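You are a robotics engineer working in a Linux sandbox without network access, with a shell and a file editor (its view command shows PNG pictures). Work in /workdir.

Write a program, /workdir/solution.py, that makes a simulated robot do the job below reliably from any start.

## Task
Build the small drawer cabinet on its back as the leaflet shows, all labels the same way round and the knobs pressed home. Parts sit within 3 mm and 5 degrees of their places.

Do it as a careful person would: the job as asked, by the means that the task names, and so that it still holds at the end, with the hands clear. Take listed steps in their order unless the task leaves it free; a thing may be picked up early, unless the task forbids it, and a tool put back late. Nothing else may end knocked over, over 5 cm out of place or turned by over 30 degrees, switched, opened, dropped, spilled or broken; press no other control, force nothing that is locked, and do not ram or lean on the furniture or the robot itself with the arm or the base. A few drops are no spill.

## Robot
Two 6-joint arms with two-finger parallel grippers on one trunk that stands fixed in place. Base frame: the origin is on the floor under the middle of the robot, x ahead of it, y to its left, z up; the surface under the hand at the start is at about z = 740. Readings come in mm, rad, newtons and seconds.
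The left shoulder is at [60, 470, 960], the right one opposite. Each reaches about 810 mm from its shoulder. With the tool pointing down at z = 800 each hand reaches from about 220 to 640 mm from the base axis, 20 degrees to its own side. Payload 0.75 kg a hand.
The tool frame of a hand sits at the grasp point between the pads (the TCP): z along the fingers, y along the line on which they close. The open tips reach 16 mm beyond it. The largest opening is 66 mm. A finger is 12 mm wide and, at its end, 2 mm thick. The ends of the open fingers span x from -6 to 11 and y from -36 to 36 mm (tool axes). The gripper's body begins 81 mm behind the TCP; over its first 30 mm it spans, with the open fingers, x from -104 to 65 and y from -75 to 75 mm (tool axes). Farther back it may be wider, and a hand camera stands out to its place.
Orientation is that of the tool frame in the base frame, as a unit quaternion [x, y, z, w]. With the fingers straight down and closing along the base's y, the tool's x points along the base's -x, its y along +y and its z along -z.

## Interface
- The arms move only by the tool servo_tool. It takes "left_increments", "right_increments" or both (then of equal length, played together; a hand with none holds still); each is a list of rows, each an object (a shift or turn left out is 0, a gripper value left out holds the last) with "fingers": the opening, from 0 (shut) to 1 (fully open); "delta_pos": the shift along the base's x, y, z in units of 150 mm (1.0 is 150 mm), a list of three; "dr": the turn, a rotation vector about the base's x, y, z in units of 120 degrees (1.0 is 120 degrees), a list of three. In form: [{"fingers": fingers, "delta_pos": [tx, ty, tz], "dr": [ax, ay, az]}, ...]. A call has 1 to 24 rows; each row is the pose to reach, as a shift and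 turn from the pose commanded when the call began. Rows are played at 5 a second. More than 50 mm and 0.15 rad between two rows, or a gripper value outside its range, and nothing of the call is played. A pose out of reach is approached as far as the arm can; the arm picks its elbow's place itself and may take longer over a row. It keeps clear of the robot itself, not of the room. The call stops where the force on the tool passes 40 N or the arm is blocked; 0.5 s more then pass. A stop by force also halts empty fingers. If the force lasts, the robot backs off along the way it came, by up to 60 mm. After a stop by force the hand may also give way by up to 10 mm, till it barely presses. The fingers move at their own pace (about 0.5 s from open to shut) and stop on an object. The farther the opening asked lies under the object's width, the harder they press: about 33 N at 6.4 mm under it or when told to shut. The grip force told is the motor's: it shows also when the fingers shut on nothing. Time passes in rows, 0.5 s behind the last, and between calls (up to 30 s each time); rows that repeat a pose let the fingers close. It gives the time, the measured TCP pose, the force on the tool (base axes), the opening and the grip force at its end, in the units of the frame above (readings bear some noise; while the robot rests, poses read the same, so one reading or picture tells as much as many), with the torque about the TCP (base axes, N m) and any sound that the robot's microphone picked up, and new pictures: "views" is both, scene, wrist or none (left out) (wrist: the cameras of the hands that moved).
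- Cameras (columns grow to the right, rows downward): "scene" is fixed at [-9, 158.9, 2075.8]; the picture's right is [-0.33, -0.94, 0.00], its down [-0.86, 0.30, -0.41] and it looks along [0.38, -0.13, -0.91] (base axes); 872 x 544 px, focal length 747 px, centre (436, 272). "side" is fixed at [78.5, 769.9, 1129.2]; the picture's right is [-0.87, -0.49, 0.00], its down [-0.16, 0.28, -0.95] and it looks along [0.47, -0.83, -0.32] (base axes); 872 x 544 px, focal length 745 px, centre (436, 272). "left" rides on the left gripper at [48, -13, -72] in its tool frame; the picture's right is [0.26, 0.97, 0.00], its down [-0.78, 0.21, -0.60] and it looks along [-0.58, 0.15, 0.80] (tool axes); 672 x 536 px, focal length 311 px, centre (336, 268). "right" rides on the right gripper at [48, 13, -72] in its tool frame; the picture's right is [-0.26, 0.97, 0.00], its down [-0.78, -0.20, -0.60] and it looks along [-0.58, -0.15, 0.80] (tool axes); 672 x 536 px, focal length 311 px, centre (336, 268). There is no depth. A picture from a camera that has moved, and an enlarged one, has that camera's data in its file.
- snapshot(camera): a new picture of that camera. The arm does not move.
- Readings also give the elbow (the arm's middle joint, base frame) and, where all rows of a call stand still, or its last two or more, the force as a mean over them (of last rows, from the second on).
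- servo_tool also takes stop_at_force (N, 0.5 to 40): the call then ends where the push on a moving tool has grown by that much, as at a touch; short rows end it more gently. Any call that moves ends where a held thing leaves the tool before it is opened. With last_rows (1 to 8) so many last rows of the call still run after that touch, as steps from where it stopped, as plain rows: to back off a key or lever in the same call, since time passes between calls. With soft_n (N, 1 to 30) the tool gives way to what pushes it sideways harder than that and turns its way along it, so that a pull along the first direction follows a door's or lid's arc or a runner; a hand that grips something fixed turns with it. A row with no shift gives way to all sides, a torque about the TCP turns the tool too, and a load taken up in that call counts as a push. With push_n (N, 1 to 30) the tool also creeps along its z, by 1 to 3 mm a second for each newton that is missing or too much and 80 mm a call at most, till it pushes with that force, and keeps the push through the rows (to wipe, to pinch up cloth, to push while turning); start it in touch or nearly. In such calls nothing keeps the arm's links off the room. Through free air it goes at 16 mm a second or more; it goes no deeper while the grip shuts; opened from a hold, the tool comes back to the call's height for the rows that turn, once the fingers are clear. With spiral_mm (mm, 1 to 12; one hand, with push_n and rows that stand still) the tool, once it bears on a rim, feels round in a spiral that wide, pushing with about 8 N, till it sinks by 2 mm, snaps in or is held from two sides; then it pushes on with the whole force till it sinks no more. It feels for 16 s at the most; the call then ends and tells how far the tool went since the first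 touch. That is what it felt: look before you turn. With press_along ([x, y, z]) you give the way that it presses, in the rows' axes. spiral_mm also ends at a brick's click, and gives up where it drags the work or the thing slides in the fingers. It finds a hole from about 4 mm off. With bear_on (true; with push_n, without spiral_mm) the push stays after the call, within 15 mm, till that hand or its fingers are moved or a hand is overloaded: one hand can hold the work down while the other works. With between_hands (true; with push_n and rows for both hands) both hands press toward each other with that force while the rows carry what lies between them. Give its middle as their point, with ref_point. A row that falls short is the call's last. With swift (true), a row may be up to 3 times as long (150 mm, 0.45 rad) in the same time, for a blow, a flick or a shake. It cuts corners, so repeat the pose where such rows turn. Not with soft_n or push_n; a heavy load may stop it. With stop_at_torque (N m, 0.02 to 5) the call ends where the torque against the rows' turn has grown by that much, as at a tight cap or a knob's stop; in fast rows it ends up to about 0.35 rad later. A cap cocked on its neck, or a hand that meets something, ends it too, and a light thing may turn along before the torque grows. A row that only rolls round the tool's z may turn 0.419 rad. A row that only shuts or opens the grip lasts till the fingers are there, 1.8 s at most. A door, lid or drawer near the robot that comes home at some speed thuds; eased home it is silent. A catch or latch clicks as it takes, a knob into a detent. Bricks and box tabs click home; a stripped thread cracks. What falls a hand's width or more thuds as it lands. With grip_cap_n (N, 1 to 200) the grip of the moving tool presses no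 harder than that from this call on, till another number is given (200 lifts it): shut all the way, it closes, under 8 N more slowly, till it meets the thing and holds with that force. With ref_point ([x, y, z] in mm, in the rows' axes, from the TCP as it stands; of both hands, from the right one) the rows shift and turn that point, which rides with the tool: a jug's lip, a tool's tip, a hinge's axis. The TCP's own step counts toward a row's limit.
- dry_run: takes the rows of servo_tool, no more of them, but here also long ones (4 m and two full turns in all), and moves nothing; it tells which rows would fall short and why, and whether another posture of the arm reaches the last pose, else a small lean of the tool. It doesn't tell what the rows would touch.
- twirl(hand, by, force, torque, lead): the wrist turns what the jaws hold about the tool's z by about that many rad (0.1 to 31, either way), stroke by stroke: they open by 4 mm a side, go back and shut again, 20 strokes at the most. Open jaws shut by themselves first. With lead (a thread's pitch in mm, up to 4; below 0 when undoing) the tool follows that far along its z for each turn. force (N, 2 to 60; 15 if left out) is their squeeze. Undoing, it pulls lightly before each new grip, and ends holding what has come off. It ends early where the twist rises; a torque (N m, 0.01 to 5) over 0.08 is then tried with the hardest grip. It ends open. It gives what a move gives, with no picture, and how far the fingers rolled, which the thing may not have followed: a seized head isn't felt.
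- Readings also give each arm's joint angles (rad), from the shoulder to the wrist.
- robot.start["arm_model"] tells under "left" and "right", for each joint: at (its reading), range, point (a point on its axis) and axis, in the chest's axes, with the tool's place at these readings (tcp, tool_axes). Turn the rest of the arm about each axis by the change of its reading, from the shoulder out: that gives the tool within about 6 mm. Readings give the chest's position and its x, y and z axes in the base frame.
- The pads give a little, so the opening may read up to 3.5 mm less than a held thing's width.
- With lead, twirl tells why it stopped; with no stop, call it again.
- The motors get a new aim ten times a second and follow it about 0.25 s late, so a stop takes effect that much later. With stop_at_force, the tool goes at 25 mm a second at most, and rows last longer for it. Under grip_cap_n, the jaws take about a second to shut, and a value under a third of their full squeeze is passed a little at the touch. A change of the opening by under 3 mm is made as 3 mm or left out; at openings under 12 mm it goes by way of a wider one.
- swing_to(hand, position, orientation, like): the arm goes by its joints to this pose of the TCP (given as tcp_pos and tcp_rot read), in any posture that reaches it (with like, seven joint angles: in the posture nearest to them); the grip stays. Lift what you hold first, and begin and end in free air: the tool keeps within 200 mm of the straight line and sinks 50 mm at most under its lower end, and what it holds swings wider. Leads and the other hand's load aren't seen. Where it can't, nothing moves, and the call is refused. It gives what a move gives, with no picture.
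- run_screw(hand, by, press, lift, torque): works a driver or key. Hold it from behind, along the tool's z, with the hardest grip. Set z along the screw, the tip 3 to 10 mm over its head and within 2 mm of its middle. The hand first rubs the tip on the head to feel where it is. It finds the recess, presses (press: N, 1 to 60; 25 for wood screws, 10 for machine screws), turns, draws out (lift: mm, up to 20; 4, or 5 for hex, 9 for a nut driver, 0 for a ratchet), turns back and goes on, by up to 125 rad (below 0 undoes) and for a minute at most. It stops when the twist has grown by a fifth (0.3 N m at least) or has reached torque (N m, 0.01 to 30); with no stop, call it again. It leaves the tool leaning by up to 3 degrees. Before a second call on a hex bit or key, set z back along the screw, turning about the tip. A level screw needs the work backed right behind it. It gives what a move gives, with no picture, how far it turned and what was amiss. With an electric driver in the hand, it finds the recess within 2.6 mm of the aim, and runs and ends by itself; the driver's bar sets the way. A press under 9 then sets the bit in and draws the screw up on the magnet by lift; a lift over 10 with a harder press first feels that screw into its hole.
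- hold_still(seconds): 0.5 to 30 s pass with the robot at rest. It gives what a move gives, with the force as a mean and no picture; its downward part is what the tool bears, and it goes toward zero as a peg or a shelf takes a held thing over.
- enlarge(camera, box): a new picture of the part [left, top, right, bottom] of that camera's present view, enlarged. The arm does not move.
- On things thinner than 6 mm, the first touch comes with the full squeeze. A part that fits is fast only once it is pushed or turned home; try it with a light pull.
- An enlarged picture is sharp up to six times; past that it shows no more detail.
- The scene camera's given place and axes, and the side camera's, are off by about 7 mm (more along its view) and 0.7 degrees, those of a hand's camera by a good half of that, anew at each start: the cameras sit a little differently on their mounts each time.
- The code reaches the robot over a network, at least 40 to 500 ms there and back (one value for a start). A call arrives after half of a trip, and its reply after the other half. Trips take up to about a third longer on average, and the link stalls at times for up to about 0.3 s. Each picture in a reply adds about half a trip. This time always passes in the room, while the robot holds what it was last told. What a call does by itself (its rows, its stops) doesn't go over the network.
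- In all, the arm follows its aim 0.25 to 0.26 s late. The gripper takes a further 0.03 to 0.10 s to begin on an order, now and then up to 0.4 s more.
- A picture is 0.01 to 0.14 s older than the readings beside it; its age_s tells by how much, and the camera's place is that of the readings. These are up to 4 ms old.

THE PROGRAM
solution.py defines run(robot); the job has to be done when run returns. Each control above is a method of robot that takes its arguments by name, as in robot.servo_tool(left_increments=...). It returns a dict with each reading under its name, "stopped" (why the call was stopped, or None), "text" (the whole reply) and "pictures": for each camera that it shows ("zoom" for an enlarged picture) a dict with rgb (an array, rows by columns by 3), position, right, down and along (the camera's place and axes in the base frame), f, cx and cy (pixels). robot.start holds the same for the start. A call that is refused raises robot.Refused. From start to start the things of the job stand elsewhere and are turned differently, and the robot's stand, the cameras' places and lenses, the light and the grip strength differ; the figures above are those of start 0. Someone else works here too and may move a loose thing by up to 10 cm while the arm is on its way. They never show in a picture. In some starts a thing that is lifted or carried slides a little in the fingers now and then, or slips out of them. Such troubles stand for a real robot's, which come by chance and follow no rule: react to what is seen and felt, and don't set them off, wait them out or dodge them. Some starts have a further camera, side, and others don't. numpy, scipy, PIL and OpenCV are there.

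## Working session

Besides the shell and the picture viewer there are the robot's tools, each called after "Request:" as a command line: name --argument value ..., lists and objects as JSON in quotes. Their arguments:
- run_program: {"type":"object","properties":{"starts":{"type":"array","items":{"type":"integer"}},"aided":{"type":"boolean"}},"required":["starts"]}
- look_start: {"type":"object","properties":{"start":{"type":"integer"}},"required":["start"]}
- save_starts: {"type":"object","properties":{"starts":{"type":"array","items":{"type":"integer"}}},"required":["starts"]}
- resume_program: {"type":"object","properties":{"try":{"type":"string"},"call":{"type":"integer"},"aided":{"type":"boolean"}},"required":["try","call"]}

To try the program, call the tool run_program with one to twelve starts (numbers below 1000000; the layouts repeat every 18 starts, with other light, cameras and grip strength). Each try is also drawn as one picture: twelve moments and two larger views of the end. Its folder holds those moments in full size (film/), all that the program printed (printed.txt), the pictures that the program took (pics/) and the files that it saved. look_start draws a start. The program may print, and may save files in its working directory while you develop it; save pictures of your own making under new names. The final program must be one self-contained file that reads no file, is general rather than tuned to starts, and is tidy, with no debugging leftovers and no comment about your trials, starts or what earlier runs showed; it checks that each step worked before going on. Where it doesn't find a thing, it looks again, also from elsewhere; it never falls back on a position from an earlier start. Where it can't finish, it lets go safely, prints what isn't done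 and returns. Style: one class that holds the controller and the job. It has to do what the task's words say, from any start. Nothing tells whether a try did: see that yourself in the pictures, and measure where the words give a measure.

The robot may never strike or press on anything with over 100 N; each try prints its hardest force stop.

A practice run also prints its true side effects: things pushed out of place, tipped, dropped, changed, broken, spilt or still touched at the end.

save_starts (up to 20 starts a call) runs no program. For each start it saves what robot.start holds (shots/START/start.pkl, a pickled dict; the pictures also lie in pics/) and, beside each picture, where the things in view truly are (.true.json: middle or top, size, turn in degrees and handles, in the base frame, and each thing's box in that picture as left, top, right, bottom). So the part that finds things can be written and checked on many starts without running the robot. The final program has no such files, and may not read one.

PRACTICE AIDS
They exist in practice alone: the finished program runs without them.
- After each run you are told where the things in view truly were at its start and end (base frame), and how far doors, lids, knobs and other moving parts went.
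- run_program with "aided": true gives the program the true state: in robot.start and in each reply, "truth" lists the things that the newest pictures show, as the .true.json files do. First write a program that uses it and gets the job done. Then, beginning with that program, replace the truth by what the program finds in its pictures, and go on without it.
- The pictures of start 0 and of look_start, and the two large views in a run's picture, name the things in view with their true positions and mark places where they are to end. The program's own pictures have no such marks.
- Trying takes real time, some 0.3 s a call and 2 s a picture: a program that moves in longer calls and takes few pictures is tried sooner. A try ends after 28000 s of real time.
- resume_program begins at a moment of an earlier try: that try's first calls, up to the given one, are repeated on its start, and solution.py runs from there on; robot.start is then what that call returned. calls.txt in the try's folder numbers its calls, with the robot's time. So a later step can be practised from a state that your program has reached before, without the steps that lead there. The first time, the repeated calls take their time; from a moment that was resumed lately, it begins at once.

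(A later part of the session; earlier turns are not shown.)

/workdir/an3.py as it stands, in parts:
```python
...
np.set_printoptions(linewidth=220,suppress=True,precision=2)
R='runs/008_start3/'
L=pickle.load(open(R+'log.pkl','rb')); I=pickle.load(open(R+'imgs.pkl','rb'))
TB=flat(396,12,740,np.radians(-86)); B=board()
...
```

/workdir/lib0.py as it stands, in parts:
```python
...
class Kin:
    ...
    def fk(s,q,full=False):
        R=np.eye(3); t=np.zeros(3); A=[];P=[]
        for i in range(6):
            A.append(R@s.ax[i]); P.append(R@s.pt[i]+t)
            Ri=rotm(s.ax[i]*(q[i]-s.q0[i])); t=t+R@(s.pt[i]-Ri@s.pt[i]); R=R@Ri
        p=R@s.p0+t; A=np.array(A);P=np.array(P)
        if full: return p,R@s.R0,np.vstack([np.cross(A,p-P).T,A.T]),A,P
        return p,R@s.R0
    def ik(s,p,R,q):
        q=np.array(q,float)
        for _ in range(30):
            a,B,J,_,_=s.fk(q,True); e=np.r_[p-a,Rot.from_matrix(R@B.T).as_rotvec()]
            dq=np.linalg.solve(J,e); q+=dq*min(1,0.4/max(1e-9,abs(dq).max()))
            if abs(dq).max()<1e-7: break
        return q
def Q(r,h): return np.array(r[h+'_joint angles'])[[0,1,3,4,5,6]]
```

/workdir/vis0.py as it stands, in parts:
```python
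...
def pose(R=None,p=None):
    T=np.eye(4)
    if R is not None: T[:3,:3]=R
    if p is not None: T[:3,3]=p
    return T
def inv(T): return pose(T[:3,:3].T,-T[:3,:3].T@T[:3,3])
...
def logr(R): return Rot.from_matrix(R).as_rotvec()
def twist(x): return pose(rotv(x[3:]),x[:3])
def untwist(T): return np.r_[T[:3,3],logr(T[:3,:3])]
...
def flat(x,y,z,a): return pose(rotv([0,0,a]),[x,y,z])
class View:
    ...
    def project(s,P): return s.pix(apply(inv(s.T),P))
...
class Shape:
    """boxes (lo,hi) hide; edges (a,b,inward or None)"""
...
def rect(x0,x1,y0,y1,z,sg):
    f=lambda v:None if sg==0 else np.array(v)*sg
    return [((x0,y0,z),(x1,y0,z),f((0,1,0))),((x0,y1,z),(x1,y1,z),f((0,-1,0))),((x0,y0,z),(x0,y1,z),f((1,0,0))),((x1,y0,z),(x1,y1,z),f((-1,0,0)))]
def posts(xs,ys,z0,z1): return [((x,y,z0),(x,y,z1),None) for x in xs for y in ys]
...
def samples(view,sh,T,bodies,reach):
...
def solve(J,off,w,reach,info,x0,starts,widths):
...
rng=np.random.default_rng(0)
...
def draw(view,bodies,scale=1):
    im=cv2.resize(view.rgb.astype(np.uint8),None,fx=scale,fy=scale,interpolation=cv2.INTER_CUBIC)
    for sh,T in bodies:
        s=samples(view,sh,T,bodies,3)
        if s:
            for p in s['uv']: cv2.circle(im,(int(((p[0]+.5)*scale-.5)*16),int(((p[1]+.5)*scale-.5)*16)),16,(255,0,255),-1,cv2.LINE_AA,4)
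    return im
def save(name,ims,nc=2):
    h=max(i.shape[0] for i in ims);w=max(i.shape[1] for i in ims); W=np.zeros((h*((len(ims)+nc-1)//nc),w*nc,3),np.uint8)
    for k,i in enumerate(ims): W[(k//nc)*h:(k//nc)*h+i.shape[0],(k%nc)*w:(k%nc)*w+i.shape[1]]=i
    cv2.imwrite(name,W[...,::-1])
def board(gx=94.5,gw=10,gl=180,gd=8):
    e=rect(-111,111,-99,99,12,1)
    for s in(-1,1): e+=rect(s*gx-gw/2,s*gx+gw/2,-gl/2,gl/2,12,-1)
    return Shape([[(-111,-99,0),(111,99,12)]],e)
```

View /workdir/v/a.png

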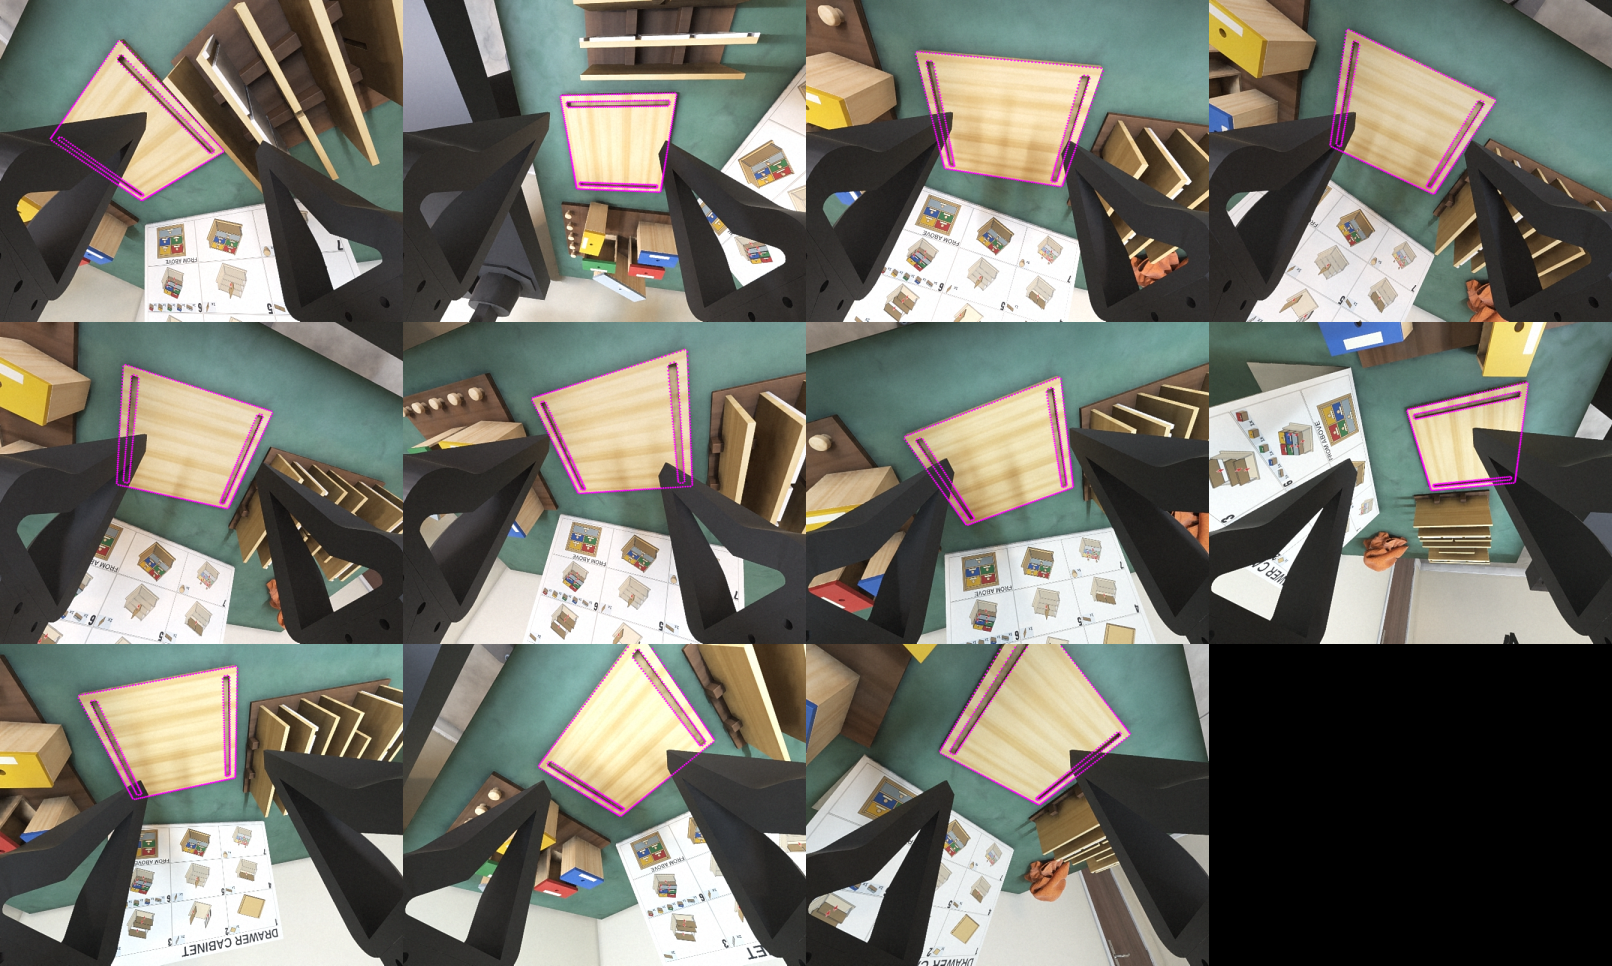

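```bash
cd /workdir; cat > vis1.py <<'EOF'
from vis0 import *
from types import SimpleNamespace as NS
def body(shape,L,parent=None,sig=None,name=''):
    return NS(shape=shape,L=L.copy(),parent=parent,sig=sig,name=name)
def world(b): return b.L if b.parent is None else world(b.parent)@b.L
def under(b,a):
    while b is not None:
        if b is a: return True
        b=b.parent
    return False
def fit(views,bodies,free,plan,extra=()):
    """views have .node; free: list of (node,sigma6)"""
    M=[n.L.copy() for n,_ in free]; sig=np.concatenate([np.array(s,float) for _,s in free]); on=sig>0
    info=np.diag(1/sig[on]**2)
    for it,(rc,nh,spread,widths) in enumerate(plan):
        Js=[];S=[]
        occ=[(b.shape,world(b)) for b in list(bodies)+list(extra)]
        for v in views:
            v.T=world(v.node); Ci=inv(v.T)
            for b in bodies:
                s=samples(v,b.shape,world(b),occ,rc)
                if not s: continue
                J=np.zeros((len(s['C']),6*len(free)))
                for k,(n,_) in enumerate(free):
                    sg=under(b,n)-under(v.node,n)
                    if sg:
                        A=Ci@world(n); J[:,6*k:6*k+6]=sg*np.c_[s['dC']@A[:3,:3],np.cross(s['C']-A[:3,3],s['dC'])@A[:3,:3]]
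                s['b']=b;s['v']=v; Js.append(J[:,on]);S.append(s)
        x0=np.concatenate([untwist(inv(n.L)@m) for (n,_),m in zip(free,M)])[on]
        st=rng.normal(size=(nh,on.sum()))*sig[on]*spread; st[0]=0
        x,A,r,w,sc=solve(np.vstack(Js),np.vstack([s['off'] for s in S]),np.vstack([s['w'] for s in S]),rc,info,x0,st,widths)
        X=np.zeros(len(sig));X[on]=x
        for k,(n,_) in enumerate(free): n.L=n.L@twist(X[6*k:6*k+6])
    for v in views: v.T=world(v.node)
    o=0
    for s in S: s['r']=r[o:o+len(s['C'])]; s['wt']=w[o:o+len(s['C'])]; o+=len(s['C'])
    return S,A
WIDE=[(40,300,1,(12,8,6,4,3,3)),(10,40,.2,(4,3,2,2)),(4,1,0,(2,1.5,1.5)),(4,1,0,(1.5,1.5))]
NEAR=[(10,40,.7,(4,3,2,2)),(4,1,0,(2,1.5,1.5)),(4,1,0,(1.5,1.5))]
def panel(L=187,t=6,H=88,slot=0,sw=7.5,sd=44):
    a=L/2;b=t/2
    if slot==1:
        e=rect(-a,-sw/2,-b,b,H,1)+rect(sw/2,a,-b,b,H,1)+posts((-sw/2,sw/2),(-b,b),H-sd,H)+[((-sw/2,y,H-sd),(sw/2,y,H-sd),None) for y in(-b,b)]
        bx=[[(-a,-b,0),(-sw/2,b,H)],[(sw/2,-b,0),(a,b,H)],[(-a,-b,0),(a,b,H-sd)]]
    elif slot==-1:
        e=rect(-a,a,-b,b,H,1)+posts((-sw/2,sw/2),(-b,b),0,sd)+[((-sw/2,y,sd),(sw/2,y,sd),None) for y in(-b,b)]
        bx=[[(-a,-b,0),(-sw/2,b,H)],[(sw/2,-b,0),(a,b,H)],[(-a,-b,sd),(a,b,H)]]
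    else:
        e=rect(-a,a,-b,b,H,1); bx=[[(-a,-b,0),(a,b,H)]]
    e+=posts((-a,a),(-b,b),0,H)+rect(-a,a,-b,b,0,0)[:2]
    return Shape(bx,e,3)
def side(L=178,t=9,H=96,hs=(-81,-27,27,81),hw=7,hd=4,z0=0):
    a=L/2;b=t/2; xs=[-a]+[h+s*hw/2 for h in hs for s in(-1,1)]+[a]
    bx=[[(-a,-b,0),(a,b-hd,H)]]; e=rect(-a,a,-b,b,H,1); e=[e[0],e[2],e[3]]+posts((-a,a),(-b,b),0,H)
    for i in range(5):
        x0,x1=xs[2*i],xs[2*i+1]; bx.append([(x0,-b,0),(x1,b,H)]); e.append(((x0,b,H),(x1,b,H),(0,-1,0)))
    for h in hs:
        e.append(((h-hw/2,b-hd,H),(h+hw/2,b-hd,H),(0,-1,0)))
        for s in(-1,1): e+=[((h+s*hw/2,b-hd,H),(h+s*hw/2,b,H),(s,0,0)),((h+s*hw/2,b,z0),(h+s*hw/2,b,H),(s,0,0))]
    e+=rect(-a,a,-b,b,0,0)[:2]
    return Shape(bx,e,3)
def edge_offsets(SS,shape,lim=2.5,minn=6):
    out=[]
    for k,(a,b,i) in enumerate(shape.edges):
        A=[];r=[]
        for s in SS:
            if s['b'].shape is not shape: continue
            m=(shape.Id[s['idx']]==k)&(abs(s['r'])<lim)&(s['wt']>0.4)
            A.append(s['dC'][m]@s['Rc']); r.append(s['r'][m])
        A=np.vstack(A);r=np.concatenate(r)
        if len(r)<minn: continue
        H=A.T@A+np.eye(3)*0.02*np.trace(A.T@A); d=np.linalg.solve(H,A.T@r)
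        print(k,np.round(a,1),np.round(b,1),'n',len(r),'shift',d.round(2),'rms',np.std(r-A@d).round(2))
def drawv(v,bodies,scale=1): return draw(v,[(b.shape,world(b)) for b in bodies],scale)
EOF
cat > an4.py <<'EOF'
from vis1 import *
np.set_printoptions(linewidth=220,suppress=True,precision=2)
R='runs/008_start3/'
L=pickle.load(open(R+'log.pkl','rb')); I=pickle.load(open(R+'imgs.pkl','rb'))
B=body(board(gx=95.5,gw=10,gl=179),flat(396,12,740,np.radians(-86)))
SS=[]
for (i,c),rgb in I.items():
    e=L[i]
    if e['tag']!='rand': continue
    v=View(e['pics'][c],rgb); v.node=body(None,v.told)
    S,A=fit([v],[B],[(v.node,[6]*3+[.04]*3)],WIDE); SS+=S
edge_offsets(SS,B.shape)
# radial residual check
r=np.concatenate([s['r'] for s in SS]);uv=np.vstack([s['uv'] for s in SS])-[335.5,267.5];n=np.vstack([s['n'] for s in SS]);ok=abs(r)<1
rad=np.linalg.norm(uv,axis=1); c=(uv*n).sum(1)/rad
for a in range(0,400,50):
    m=ok&(rad>a)&(rad<a+50)
    if m.sum()>20: print(a,m.sum(),((r*c)[m].sum()/(c*c)[m].sum()).round(3))
EOF
time python3 an4.py
```

```text
0 [-111  -99   12] [111 -99  12] n 2185 shift [ 0.   -0.04 -0.02] rms 0.21
1 [-111   99   12] [111  99  12] n 2162 shift [0.   0.02 0.05] rms 0.11
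2 [-111  -99   12] [-111   99   12] n 1815 shift [-0.01 -0.    0.02] rms 0.22
3 [111 -99  12] [111  99  12] n 1783 shift [-0.01 -0.    0.03] rms 0.14
4 [-100.5  -89.5   12. ] [-90.5 -89.5  12. ] n 75 shift [0.   0.41 0.08] rms 0.43
5 [-100.5   89.5   12. ] [-90.5  89.5  12. ] n 74 shift [ 0.   -0.55  0.  ] rms 0.22
6 [-100.5  -89.5   12. ] [-100.5   89.5   12. ] n 1661 shift [ 0.2   0.   -0.27] rms 0.19
7 [-90.5 -89.5  12. ] [-90.5  89.5  12. ] n 1688 shift [-0.2  -0.    0.26] rms 0.28
8 [ 90.5 -89.5  12. ] [100.5 -89.5  12. ] n 73 shift [-0.    0.34  0.01] rms 0.41
9 [90.5 89.5 12. ] [100.5  89.5  12. ] n 74 shift [-0.   -0.55  0.03] rms 0.21
10 [ 90.5 -89.5  12. ] [90.5 89.5 12. ] n 1670 shift [ 0.23 -0.    0.09] rms 0.24
11 [100.5 -89.5  12. ] [100.5  89.5  12. ] n 1635 shift [-0.24  0.   -0.14] rms 0.17
0 2077 0.015
50 3950 -0.002
100 3557 0.0
150 2793 -0.009
200 1805 0.0
250 524 -0.031
300 85 -0.019
real	0m1.596s
user	0m2.800s
sys	0m0.284s
```

```bash
cd /workdir; cat > an5.py <<'EOF'
from vis1 import *
import json
np.set_printoptions(linewidth=220,suppress=True,precision=2)
def ld(n,R='runs/005_start0/pics/'):
    return View(json.load(open(R+n+'.json')),cv2.imread(R+n+'.png')[...,::-1])
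B=body(board(gx=95.5,gw=9.8,gl=178.8),flat(500,-9,740,np.radians(-81)))
v=ld('010_left'); z=ld('012_zoom'); v.node=z.node=body(None,v.told); print(z.f)
S,A=fit([v],[B],[(v.node,[6]*3+[.04]*3)],WIDE)
Bf=body(Shape(B.shape.boxes,B.shape.edges,0.7),B.L)
S,A=fit([v,z],[Bf],[(v.node,[1]*3+[.01]*3)],NEAR)
edge_offsets([s for s in S if s['v'] is z],Bf.shape,5,4)
ims=[drawv(z,[B])]
sh=[panel(),side(),panel(101,slot=-1),panel(),panel(slot=1),side(),panel()]
rack=body(None,flat(470,275,748,0))
P=[body(s,flat(0,108-36*k,0,0),rack) for k,s in enumerate(sh)]
vs=[ld('002_left'),ld('006_left'),ld('003_left','runs/004_start0/pics/'),ld('006_left','runs/004_start0/pics/')]
for v in vs:
    v.node=body(None,v.told); S,A=fit([v],P,[(v.node,[6]*3+[.04]*3)],WIDE); x=untwist(inv(v.told)@v.T); print(x[:3],np.degrees(x[3:]))
S,A=fit(vs,P,[(v.node,[6]*3+[.04]*3) for v in vs]+[(p,[.7,.4,0,.005,0,.003]) for p in P],NEAR)
for p in P: print(p.L[:3,3],np.degrees(logr(p.L[:3,:3])))
ims+=[drawv(v,P) for v in vs[:2]]
zs=[ld('004_zoom'),ld('005_zoom'),ld('008_zoom')]
for z,v in zip(zs,[vs[0],vs[0],vs[1]]): z.node=v.node; z.T=v.T; ims.append(drawv(z,P))
save('v/a.png',ims,3)
EOF
python3 an5.py
```

```text
1593.3
2 [-111  -99   12] [-111   99   12] n 70 shift [-0. -0.  0.] rms 0.12
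6 [-100.4  -89.4   12. ] [-100.4   89.4   12. ] n 59 shift [ 0.19 -0.   -0.  ] rms 0.17
7 [-90.6 -89.4  12. ] [-90.6  89.4  12. ] n 64 shift [-0.02  0.   -0.  ] rms 0.22
[ 5.39 -1.6  -5.96] [-0.2  -0.11  1.1 ]
[ 5.37 -1.73 -5.34] [-0.52 -0.4   0.82]
[ 5.27 -1.92 -5.48] [-0.48 -0.44  0.86]
[ 5.15 -2.04 -6.04] [-0.21 -0.09  1.06]
[ -0.08 108.16  -0.  ] [-0.09  0.    0.06]
[ 0.04 71.87 -0.  ] [-0.22  0.   -0.05]
[-0.02 36.05  0.  ] [-0.09 -0.   -0.  ]
[-0.07  0.07 -0.  ] [-0.08 -0.   -0.01]
[ -0.1  -35.89   0.  ] [-0.03 -0.   -0.  ]
[  0.2  -72.24   0.  ] [-0.21 -0.   -0.09]
[   0.03 -108.01    0.  ] [-0.21 -0.    0.07]
```

View /workdir/v/a.png

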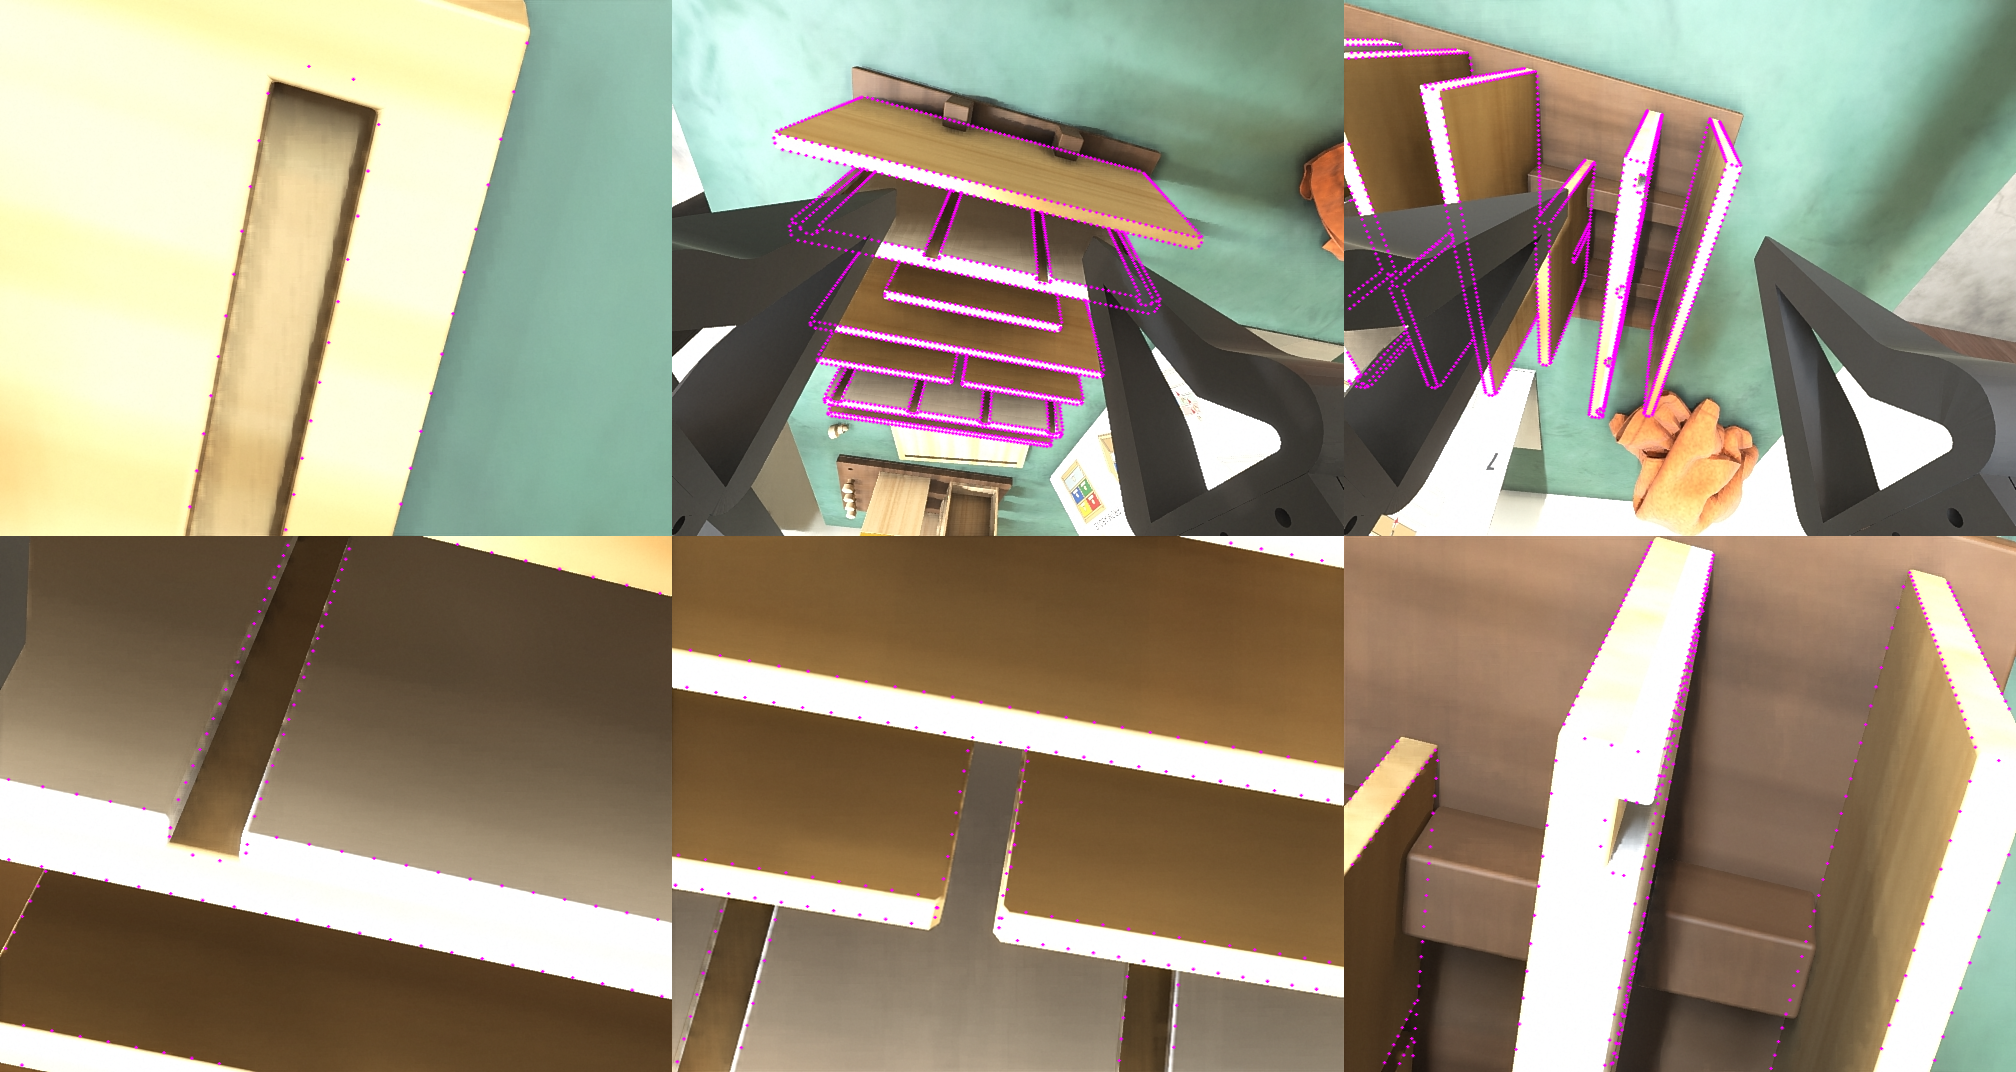

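```bash
cd /workdir; cat >> an5.py <<'EOF'
sh2=[panel(),side(hw=6.6,hd=3),panel(101,slot=-1,sw=6.6),panel(),panel(slot=1,sw=6.6),side(hw=6.6,hd=3),panel()]
for p,s in zip(P,sh2): p.shape=Shape(s.boxes,s.edges,0.6)
for z in zs: z.node=body(None,z.T)
for z,ks in zip(zs,[(1,),(4,),(1,)]):
    S,A=fit([z],P,[(z.node,[.3]*3+[.002]*3)],NEAR+[(8,1,0,(3,2))])
    for k in ks:
        print('--',k); edge_offsets(S,P[k].shape,8,3)
EOF
python3 an5.py | tail -n +15
cat > an6.py <<'EOF'
from vis1 import *
from lib0 import Kin,Q
from scipy.optimize import least_squares
np.set_printoptions(linewidth=220,suppress=True,precision=2)
R='runs/008_start3/'
L=pickle.load(open(R+'log.pkl','rb')); I=pickle.load(open(R+'imgs.pkl','rb')); st=pickle.load(open(R+'start.pkl','rb'))
B=body(board(gx=95.5,gw=9.6,gl=178.6),flat(396,12,740,np.radians(-86)))
rows=[]
for (i,c),rgb in I.items():
    e=L[i]
    if c not in('left','right') or e['tag']=='fing': continue
    v=View(e['pics'][c],rgb); v.node=body(None,v.told)
    S,A=fit([v],[B],[(v.node,[6]*3+[.04]*3)],WIDE)
    r=e['r']; Tt=pose(Rot.from_quat(r[c+'_tcp_rot']).as_matrix(),r[c+'_tcp_pos'])
    rows.append(dict(h=c,tag=e['tag'],T=v.T,told=v.told,Tt=Tt,q=Q(r,c),A=A,cmd=pose(Rot.from_quat(e['cmd'][c][1]).as_matrix(),e['cmd'][c][0]),F=np.r_[r[c+'_contact_force'],r[c+'_torque']]))
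pickle.dump(rows,open('rows.pkl','wb'))
for h in('left','right'):
    X=np.array([untwist(inv(r['Tt'])@r['told']) for r in rows if r['h']==h]); print(h,X.mean(0).round(4).tolist(),X.std(0))
M=twist(np.array([untwist(inv(r['Tt'])@r['told']) for r in rows if r['h']=='left']).mean(0))
b=[r for r in rows if r['tag']=='base'][0]
def d(T,T0): return np.r_[T[:3,3]-T0[:3,3],1000*logr(T[:3,:3]@T0[:3,:3].T)]
for r in rows:
    if r['tag'][0]=='s': print(r['tag'],d(r['cmd'],b['cmd'])[:3],'told',d(r['told']@inv(M),b['told']@inv(M)).round(1),'true',d(r['T']@inv(M),b['T']@inv(M)).round(1))
print(np.sqrt(np.diag(np.linalg.inv(b['A'])))*[1,1,1,1000,1000,1000])
EOF
python3 an6.py
```

```text
[   0.03 -108.01    0.  ] [-0.21 -0.    0.07]
-- 1
0 [-89.   -4.5  96. ] [89.  -4.5 96. ] n 107 shift [ 0.   -0.02  0.02] rms 0.08
8 [-77.7   4.5  96. ] [-30.3   4.5  96. ] n 24 shift [ 0.    0.02 -0.01] rms 0.06
9 [-23.7   4.5  96. ] [23.7  4.5 96. ] n 68 shift [ 0.    0.03 -0.02] rms 0.1
17 [-30.3   1.5  96. ] [-23.7   1.5  96. ] n 11 shift [-0.  0. -0.] rms 0.08
18 [-30.3   1.5  96. ] [-30.3   4.5  96. ] n 5 shift [ 0.02  0.   -0.  ] rms 0.08
19 [-30.3   4.5   0. ] [-30.3   4.5  96. ] n 10 shift [ 0.42 -0.1   0.  ] rms 2.83
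20 [-23.7   1.5  96. ] [-23.7   4.5  96. ] n 5 shift [-0.09 -0.    0.01] rms 0.09
21 [-23.7   4.5   0. ] [-23.7   4.5  96. ] n 106 shift [ 0. -0.  0.] rms 0.14
-- 4
0 [-93.5  -3.   88. ] [-3.3 -3.  88. ] n 50 shift [ 0.   -0.04  0.07] rms 0.05
1 [-93.5   3.   88. ] [-3.3  3.  88. ] n 50 shift [ 0.    0.03 -0.05] rms 0.07
3 [-3.3 -3.  88. ] [-3.3  3.  88. ] n 10 shift [ 0.15 -0.    0.01] rms 0.58
4 [ 3.3 -3.  88. ] [93.5 -3.  88. ] n 71 shift [-0.   -0.05  0.07] rms 0.05
5 [ 3.3  3.  88. ] [93.5  3.  88. ] n 68 shift [ 0.    0.05 -0.07] rms 0.04
6 [ 3.3 -3.  88. ] [ 3.3  3.  88. ] n 10 shift [-0.19  0.   -0.02] rms 0.78
8 [-3.3 -3.  44. ] [-3.3 -3.  88. ] n 3 shift [0.27 0.01 0.  ] rms 0.29
9 [-3.3  3.  44. ] [-3.3  3.  88. ] n 28 shift [-0.08 -0.    0.  ] rms 0.24
10 [ 3.3 -3.  44. ] [ 3.3 -3.  88. ] n 38 shift [0.03 0.   0.  ] rms 0.7
11 [ 3.3  3.  44. ] [ 3.3  3.  88. ] n 34 shift [-0.1  -0.01 -0.  ] rms 1.44
-- 1
0 [-89.   -4.5  96. ] [89.  -4.5 96. ] n 57 shift [ 0.  0. -0.] rms 0.25
3 [-89.   -4.5   0. ] [-89.   -4.5  96. ] n 158 shift [0.01 0.03 0.  ] rms 0.15
4 [-89.    4.5   0. ] [-89.    4.5  96. ] n 160 shift [0.   0.01 0.  ] rms 0.51
7 [-89.    4.5  96. ] [-84.3   4.5  96. ] n 7 shift [ 0.    0.07 -0.  ] rms 0.59
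8 [-77.7   4.5  96. ] [-30.3   4.5  96. ] n 35 shift [ 0.    0.03 -0.  ] rms 0.22
12 [-84.3   1.5  96. ] [-77.7   1.5  96. ] n 10 shift [ 0.   -0.04  0.  ] rms 0.08
13 [-84.3   1.5  96. ] [-84.3   4.5  96. ] n 5 shift [-0.18  0.   -0.06] rms 0.02
14 [-84.3   4.5   0. ] [-84.3   4.5  96. ] n 160 shift [-0.   -0.07 -0.  ] rms 1.01
16 [-77.7   4.5   0. ] [-77.7   4.5  96. ] n 9 shift [-0.02 -0.46  0.  ] rms 0.33
19 [-30.3   4.5   0. ] [-30.3   4.5  96. ] n 89 shift [0.   0.04 0.  ] rms 1.41
33 [-89.    4.5   0. ] [89.   4.5  0. ] n 152 shift [ 0.    0.07 -0.  ] rms 1.21
left [47.844, -13.2438, -72.0755, -0.5451, -0.4186, 1.2655] [0.24 0.29 0.19 0.   0.   0.  ]
right [48.3589, 12.6956, -71.5237, -0.4493, -0.5837, 1.7596] [0.14 0.25 0.14 0.   0.   0.  ]
s0 [1. 0. 0.] told [ 0.3 -0.4  0.3 -0.2 -0.3  0.2] true [ 0.5 -0.4  0.4 -0.5  0.2  0.1]
s0 [2. 0. 0.] told [ 0.4 -0.5  0.   0.2 -0.1  0.2] true [ 0.6 -0.5  0.1 -0.2  0.1  0.2]
s0 [3. 0. 0.] told [ 0.9 -1.  -0.6 -0.2 -0.5  0.6] true [ 1.2 -1.2 -0.5  0.  -0.3  0.6]
s0 [4. 0. 0.] told [ 2.6 -0.6 -0.2 -0.1 -1.4  0.9] true [ 2.5 -0.4 -0.4 -0.1 -0.7  0.3]
s0 [5. 0. 0.] told [ 4.  -1.  -0.1 -0.2 -1.6  0.8] true [ 4.  -1.   0.1 -0.5 -1.5  0.2]
s0 [4. 0. 0.] told [ 4.1 -1.1 -0.1 -0.3 -1.8  0.9] true [ 4.4 -1.   0.2 -0.6 -1.7  0.8]
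s0 [3. 0. 0.] told [ 4.1 -1.1 -0.1 -0.2 -1.7  1. ] true [ 4.4 -1.   0.1 -0.5 -1.6  0.8]
s0 [2. 0. 0.] told [ 4.1 -0.9 -0.2 -0.1 -1.7  1. ] true [ 4.5 -0.9  0.  -0.5 -1.4  0.8]
s0 [1. 0. 0.] told [ 4.1 -1.  -0.3  0.  -1.5  1.9] true [ 4.4 -0.9 -0.  -0.4 -1.4  1.7]
s0 [0. 0. 0.] told [ 3.6 -0.1 -2.   2.4  0.6  3.1] true [ 3.8 -0.1 -1.7  1.9  0.8  2.7]
s1 [0. 1. 0.] told [ 2.5  1.2 -3.8  6.   3.4  3.1] true [ 2.9  0.8 -3.5  6.3  3.6  2.9]
s1 [0. 2. 0.] told [ 1.3  1.9 -5.9  9.6  6.1  2.7] true [ 2.   2.  -5.6  8.6  5.9  2.6]
s1 [0. 3. 0.] told [ 1.3  2.  -5.9  9.4  6.   2.6] true [ 2.   2.1 -5.8  9.   6.6  2.3]
s1 [0. 4. 0.] told [ 1.4  2.6 -6.8 10.2  6.4  1.7] true [ 1.7  2.7 -6.5  8.5  6.7  1.7]
s1 [0. 5. 0.] told [ 1.   3.  -7.3 11.4  7.4  1.7] true [ 1.4  3.1 -7.1 10.6  7.6  1.9]
s1 [0. 4. 0.] told [ 1.   3.1 -7.2 11.5  7.4  1.7] true [ 1.2  3.  -7.  11.3  7.3  2.3]
s1 [0. 3. 0.] told [ 0.7  3.1 -7.  11.6  7.6  1.8] true [ 1.2  3.  -7.  11.7  7.1  2.2]
s1 [0. 2. 0.] told [ 0.7  3.1 -6.9 11.5  7.5  1.7] true [ 1.2  3.  -6.9 11.6  7.3  2.3]
s1 [0. 1. 0.] told [ 0.8  3.1 -6.8 11.1  7.3  2.6] true [ 1.2  3.  -6.7 11.   6.8  2.2]
s1 [0. 0. 0.] told [ 1.   2.3 -6.1 10.3  6.4  2.4] true [ 1.3  2.4 -5.9 10.9  6.8  2.6]
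s2 [0. 0. 1.] told [ 0.9  2.3 -5.8 11.   6.9  2.4] true [ 1.1  2.3 -5.5 11.7  7.2  2.4]
s2 [0. 0. 2.] told [ 0.8  2.5 -5.1 12.1  7.7  2.6] true [ 1.   2.7 -5.1 11.3  7.7  2.6]
s2 [0. 0. 3.] told [ 0.7  2.5 -4.8 12.3  7.8  2.7] true [ 0.9  2.5 -4.7 12.4  7.6  2.7]
s2 [0. 0. 4.] told [ 0.6  2.9 -4.4 13.2  8.6  2.7] true [ 0.9  2.9 -4.3 12.8  8.9  2.7]
s2 [0. 0. 5.] told [ 0.5  2.3 -2.9 13.   8.2  2.3] true [ 0.7  2.2 -3.3 13.6  7.9  2.5]
s2 [0. 0. 4.] told [ 0.3  1.9 -2.4 12.5  7.8  2.3] true [ 0.7  1.5 -2.3 13.4  7.9  2. ]
s2 [0. 0. 3.] told [ 0.5  1.8 -2.3 11.7  7.3  2.2] true [ 0.9  1.6 -2.2 11.7  7.8  1.9]
s2 [0. 0. 2.] told [ 0.6  1.6 -2.2 11.1  6.8  2.1] true [ 1.1  1.9 -2.1  9.5  7.6  1.4]
s2 [0. 0. 1.] told [ 1.2  0.4 -2.   6.4  3.3  1.4] true [ 1.5  0.4 -1.7  7.4  3.6  1.6]
s2 [0. 0. 0.] told [ 1.6  0.  -1.7  4.1  1.6  1.2] true [ 1.9  0.2 -1.7  4.5  2.3  1. ]
[1.   0.81 0.61 3.16 3.05 2.15]
```

```bash
cd /workdir
cat > an7.py <<'EOF'
from vis1 import *
from lib0 import Kin,Q
from scipy.optimize import least_squares
np.set_printoptions(linewidth=220,suppress=True,precision=2)
R='runs/008_start3/'; st=pickle.load(open(R+'start.pkl','rb')); rows=pickle.load(open('rows.pkl','rb'))
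for h in('left','right'):
    K=Kin(st['arm_model'][h]); rr=[r for r in rows if r['h']==h and r['tag'] in('rand','base')]
    M=twist(np.array([untwist(inv(r['Tt'])@r['told']) for r in rows if r['h']==h]).mean(0)); print(M.round(4))
    for r in rr:
        T=r['told']@inv(M); r['qq']=K.ik(T[:3,3],T[:3,:3],r['q']); p,Rm,J,A,P=K.fk(r['qq'],True)
        # gravity torques from point masses
        pts=[(0.5*(P[1]+P[2]),0.8,1),(0.5*(P[2]+P[4]),0.9,2),(P[4]+0.4*(p-P[4]),0.8,4)]
        r['g']=np.array([sum(np.cross(c-P[j],[0,0,-9.81*m])@A[j] for c,m,k in pts if k>=j)/1000 for j in range(6)])
        r['tau']=J.T@np.r_[r['F'][:3]/1000,r['F'][3:]]; r['qc']=K.ik(r['cmd'][:3,3],r['cmd'][:3,:3],r['q'])
    print((np.array([r['qq']-r['q'] for r in rr])*1000).std(0), np.array([r['g'] for r in rr]).mean(0), np.array([r['g'] for r in rr]).std(0))
    def run(use):
        def res(x,show=False):
            out=[];E=[]
            for r in rr:
                q=r['qq']+x[:6]+x[12:18]*r['g']*use[0]+x[18:24]*np.sign(r['qc']-r['qq'])*use[1]+use[2]*x[30:36]*(r['qq']-rr[0]['qq'])
                p,Rm=K.fk(q); W=twist(x[24:30]*[1,1,use[3],use[3],use[3],1]); W=pose(p=[400,0,740])@W@pose(p=[-400,0,-740])
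                T=W@pose(Rm,p)@M@twist(x[6:12]); e=untwist(inv(r['T'])@T)
                C=np.linalg.inv(r['A'])*0.25+np.diag([.2**2]*3+[.001**2]*3); out.append(np.linalg.solve(np.linalg.cholesky(C),e)); E.append(np.r_[e[:3],e[3:]*1000])
            if show: return np.array(E),np.array(out)
            return np.r_[np.concatenate(out),x/np.r_[[.03]*6,[3]*3,[.01]*3,[.01]*6,[.005]*6,[.5,.5,3,.01,.01,.006],[.01]*6]]
        s=least_squares(res,np.zeros(36),x_scale='jac'); E,o=res(s.x,True); x=s.x
        print(h,use,'rms',E.std(0),'chi',np.sqrt((o**2).mean()).round(2)); print('   b',x[:6]*1000,'m',x[6:9],x[9:12]*1000,'c',x[12:18]*1000,'bl',x[18:24]*1000,'W',x[24:27],x[27:30]*1000,'sc',x[30:]*1000)
    for use in[(0,0,0,0),(1,0,0,0),(1,1,0,0),(1,0,1,0),(1,1,1,1)]: run(use)
EOF
python3 an7.py
```

```text
[[  0.25  -0.78  -0.58  47.84]
 [  0.97   0.2    0.15 -13.24]
 [ -0.    -0.6    0.8  -72.08]
 [  0.     0.     0.     1.  ]]
[0.9  1.4  1.97 0.84 1.3  0.85] [ 0.    7.19  3.6  -0.03  0.03  0.  ] [0.   0.79 0.1  0.09 0.08 0.  ]
left (0, 0, 0, 0) rms [0.56 0.69 0.3  1.75 2.21 1.4 ] chi 1.26
   b [-11.5  -13.52  13.98  33.88 -12.69 -44.08] m [-0.58 -1.01 -7.06] [-1.27 -6.82  1.38] c [-0. -0. -0. -0. -0.  0.] bl [ 0. -0. -0.  0.  0.  0.] W [-0.31  0.73  0.  ] [  0.     0.   -13.17] sc [0. 0. 0. 0. 0. 0.]
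left (1, 0, 0, 0) rms [0.55 0.68 0.3  1.71 2.15 1.41] chi 1.25
   b [-11.57 -14.24  18.09  34.22 -12.15 -43.84] m [-0.61 -1.18 -6.85] [-1.63 -6.74  1.42] c [ 0.    0.01 -1.08  5.44  0.57  0.  ] bl [ 0. -0. -0.  0.  0. -0.] W [-0.24  0.63  0.  ] [  0.     0.   -13.47] sc [0. 0. 0. 0. 0. 0.]
left (1, 1, 0, 0) rms [0.53 0.66 0.3  1.67 2.05 1.4 ] chi 1.22
   b [-11.69 -16.22  16.13  34.43 -12.08 -43.56] m [-0.72 -1.22 -6.82] [-1.77 -6.75  1.45] c [ 0.    0.26 -0.45  5.63  0.86 -0.  ] bl [-0.03 -0.32  0.02  0.24  0.17 -0.44] W [-0.22  0.6   0.  ] [  0.     0.   -13.58] sc [0. 0. 0. 0. 0. 0.]
left (1, 0, 1, 0) rms [0.54 0.66 0.24 1.68 1.96 1.41] chi 1.19
   b [-11.91 -10.74  33.46  33.88 -12.87 -44.24] m [-0.63 -1.39 -6.86] [-1.51 -6.99  1.3 ] c [-0.   -0.75 -5.06  2.91  5.94 -0.  ] bl [-0. -0.  0. -0. -0. -0.] W [ 0.09  0.15 -0.  ] [ -0.    -0.   -13.22] sc [ 0.44 -0.75 -6.08 -1.64 -2.01  0.02]
left (1, 1, 1, 1) rms [0.45 0.5  0.2  1.36 1.62 1.32] chi 0.91
   b [ -7.82  -3.05  14.16  28.39 -14.21 -44.99] m [-0.78 -1.59 -6.43] [-2.9  -5.28  2.78] c [ 0.   -1.8   0.33  0.71  0.08  0.  ] bl [-0.05  0.11 -0.11  0.14 -0.32 -0.26] W [-0.2   0.43  0.86] [-4.22  6.89 -7.13] sc [ 1.26  5.56 -5.85 -3.8  -2.72  0.05]
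[[ -0.26  -0.77  -0.58  48.36]
 [  0.97  -0.21  -0.15  12.7 ]
 [ -0.    -0.6    0.8  -71.52]
 [  0.     0.     0.     1.  ]]
[0.56 0.87 1.53 0.94 1.26 0.72] [ 0.    7.26  3.65 -0.01  0.06  0.  ] [0.   0.99 0.11 0.08 0.08 0.  ]
right (0, 0, 0, 0) rms [0.67 0.86 0.42 2.18 1.82 1.38] chi 1.43
   b [ -3.7   -1.72  -5.02   5.47  19.19 -23.76] m [-0.4   0.8  -1.15] [-3.76 -3.24 -5.43] c [-0.  0. -0.  0. -0. -0.] bl [ 0.  0.  0.  0. -0.  0.] W [0.86 1.31 0.  ] [ 0.    0.   -6.86] sc [0. 0. 0. 0. 0. 0.]
right (1, 0, 0, 0) rms [0.69 0.77 0.39 2.21 1.89 1.38] chi 1.38
   b [ -3.95   4.58 -12.39   5.9   18.35 -23.73] m [-0.18  1.22 -1.43] [-4.09 -3.42 -5.72] c [ 0.   -0.67  1.92  4.6  -4.37  0.  ] bl [-0. -0. -0.  0. -0. -0.] W [0.58 0.92 0.  ] [ 0.    0.   -6.59] sc [0. 0. 0. 0. 0. 0.]
right (1, 1, 0, 0) rms [0.69 0.78 0.39 2.15 1.99 1.38] chi 1.37
   b [ -3.93   4.07 -12.26   5.87  18.68 -23.31] m [-0.07  1.16 -1.21] [-4.2  -3.33 -5.67] c [-0.   -0.67  1.9   5.23 -4.25  0.  ] bl [-0.14 -0.07 -0.36  0.08 -0.15 -0.05] W [0.57 0.91 0.  ] [ 0.   0.  -6.2] sc [0. 0. 0. 0. 0. 0.]
right (1, 0, 1, 0) rms [0.68 0.76 0.36 2.07 1.88 1.4 ] chi 1.33
   b [ -4.15   0.51  11.79   5.54  15.54 -23.41] m [-0.05  1.43 -1.78] [-3.97 -3.38 -5.74] c [ 0.   -0.34 -3.58  9.09  1.92 -0.  ] bl [-0.  0. -0.  0.  0.  0.] W [ 0.74  1.13 -0.  ] [-0.    0.   -6.36] sc [ 0.06 -6.37 -4.96  3.51  0.09  0.5 ]
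right (1, 1, 1, 1) rms [0.49 0.52 0.2  1.45 1.3  0.95] chi 0.72
   b [  0.57  -0.75  -2.75   0.49  17.21 -23.17] m [-0.05  0.8  -1.51] [-6.46 -4.87 -6.82] c [ 0.   -1.12  0.27  3.26 -2.02 -0.  ] bl [-0.23  0.   -0.04 -0.24 -0.03 -0.02] W [-0.09  0.1  -4.13] [ -1.55  11.5  -10.91] sc [ 0.28  1.81 -3.17  1.48 -0.69  0.42]
```

```bash
cd /workdir
cat > an8.py <<'EOF'
from vis1 import *
R='runs/008_start3/'
L=pickle.load(open(R+'log.pkl','rb')); I=pickle.load(open(R+'imgs.pkl','rb'))
ims=[]
for (i,c),rgb in I.items():
    if L[i]['tag']=='fing':
        print(i,c,L[i]['r'][c+'_opening'])
        if c=='left' or len(ims)<6: ims.append((255*(rgb/255.)**0.6).astype(np.uint8))
save('v/a.png',[ims[k] for k in(0,2,4,5)],2)
EOF
python3 an8.py
```

```text
56 left 65.9
57 left 46.1
58 left 25.9
59 left 13.0
60 left 0.0
86 right 65.9
87 right 46.1
88 right 25.9
89 right 13.0
90 right 0.0
```

View /workdir/v/a.png

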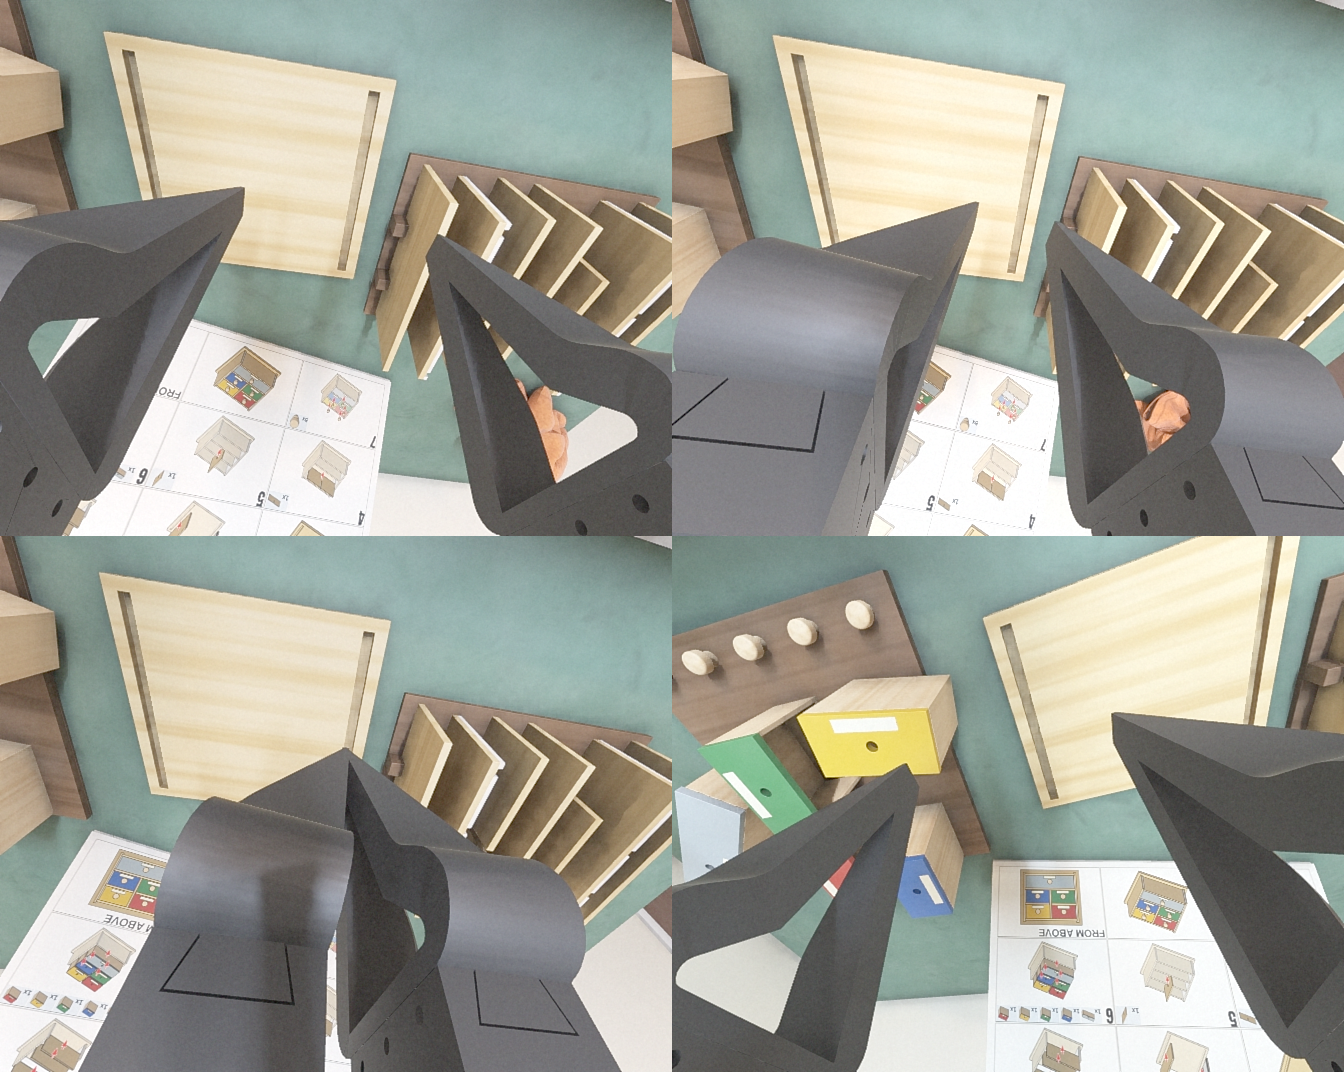

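```bash
cd /workdir; cat > an9.py <<'EOF'
from vis1 import *
R='runs/008_start3/'
L=pickle.load(open(R+'log.pkl','rb')); I=pickle.load(open(R+'imgs.pkl','rb'))
B=body(board(gx=95.5,gw=9.6,gl=178.6),flat(396,12,740,np.radians(-86)))
sh2=[panel(),side(hw=6.6,hd=3),panel(101,slot=-1,sw=6.6),panel(),panel(slot=1,sw=6.6),side(hw=6.6,hd=3),panel()]
rack=body(None,flat(433,276.4,748,np.radians(3)))
P=[body(s,flat(0,108-36*k,0,0),rack) for k,s in enumerate(sh2)]
for (i,c),rgb in I.items():
    if c in('scene','side'):
        v=View(L[i]['pics'][c],rgb); v.node=body(None,v.told)
        fit([v],[B]+P,[(v.node,[6]*3+[.012]*3)],WIDE); print(c,untwist(inv(v.told)@v.T))
        if c=='scene': sv=v
        else: side_v=v
xs=np.arange(1000,50,-1.);ys=np.arange(750,-750,-1.)
X,Y=np.meshgrid(xs,ys,indexing='ij'); uv=sv.project(np.stack([X,Y,0*X+746],-1)).astype(np.float32)
im=cv2.remap(sv.rgb,uv[...,0],uv[...,1],cv2.INTER_CUBIC)
for x in range(100,1000,100): cv2.line(im,(0,1000-x),(1500,1000-x),(255,255,0),1); cv2.putText(im,str(x),(2,1000-x),0,.5,(255,0,0))
for y in range(-700,750,100): cv2.line(im,(750-y,0),(750-y,950),(255,255,0),1); cv2.putText(im,str(y),(750-y,12),0,.5,(255,0,0))
save('v/a.png',[im],1)
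EOF
python3 an9.py
```

```text
scene [-2.22677503e-01  6.56821008e+00  1.17294460e+00  2.11317690e-03
 -3.31524560e-03 -2.96067634e-03]
side [-3.1146294   0.51709026 -3.56477951  0.00655851  0.00432855  0.00584532]
```

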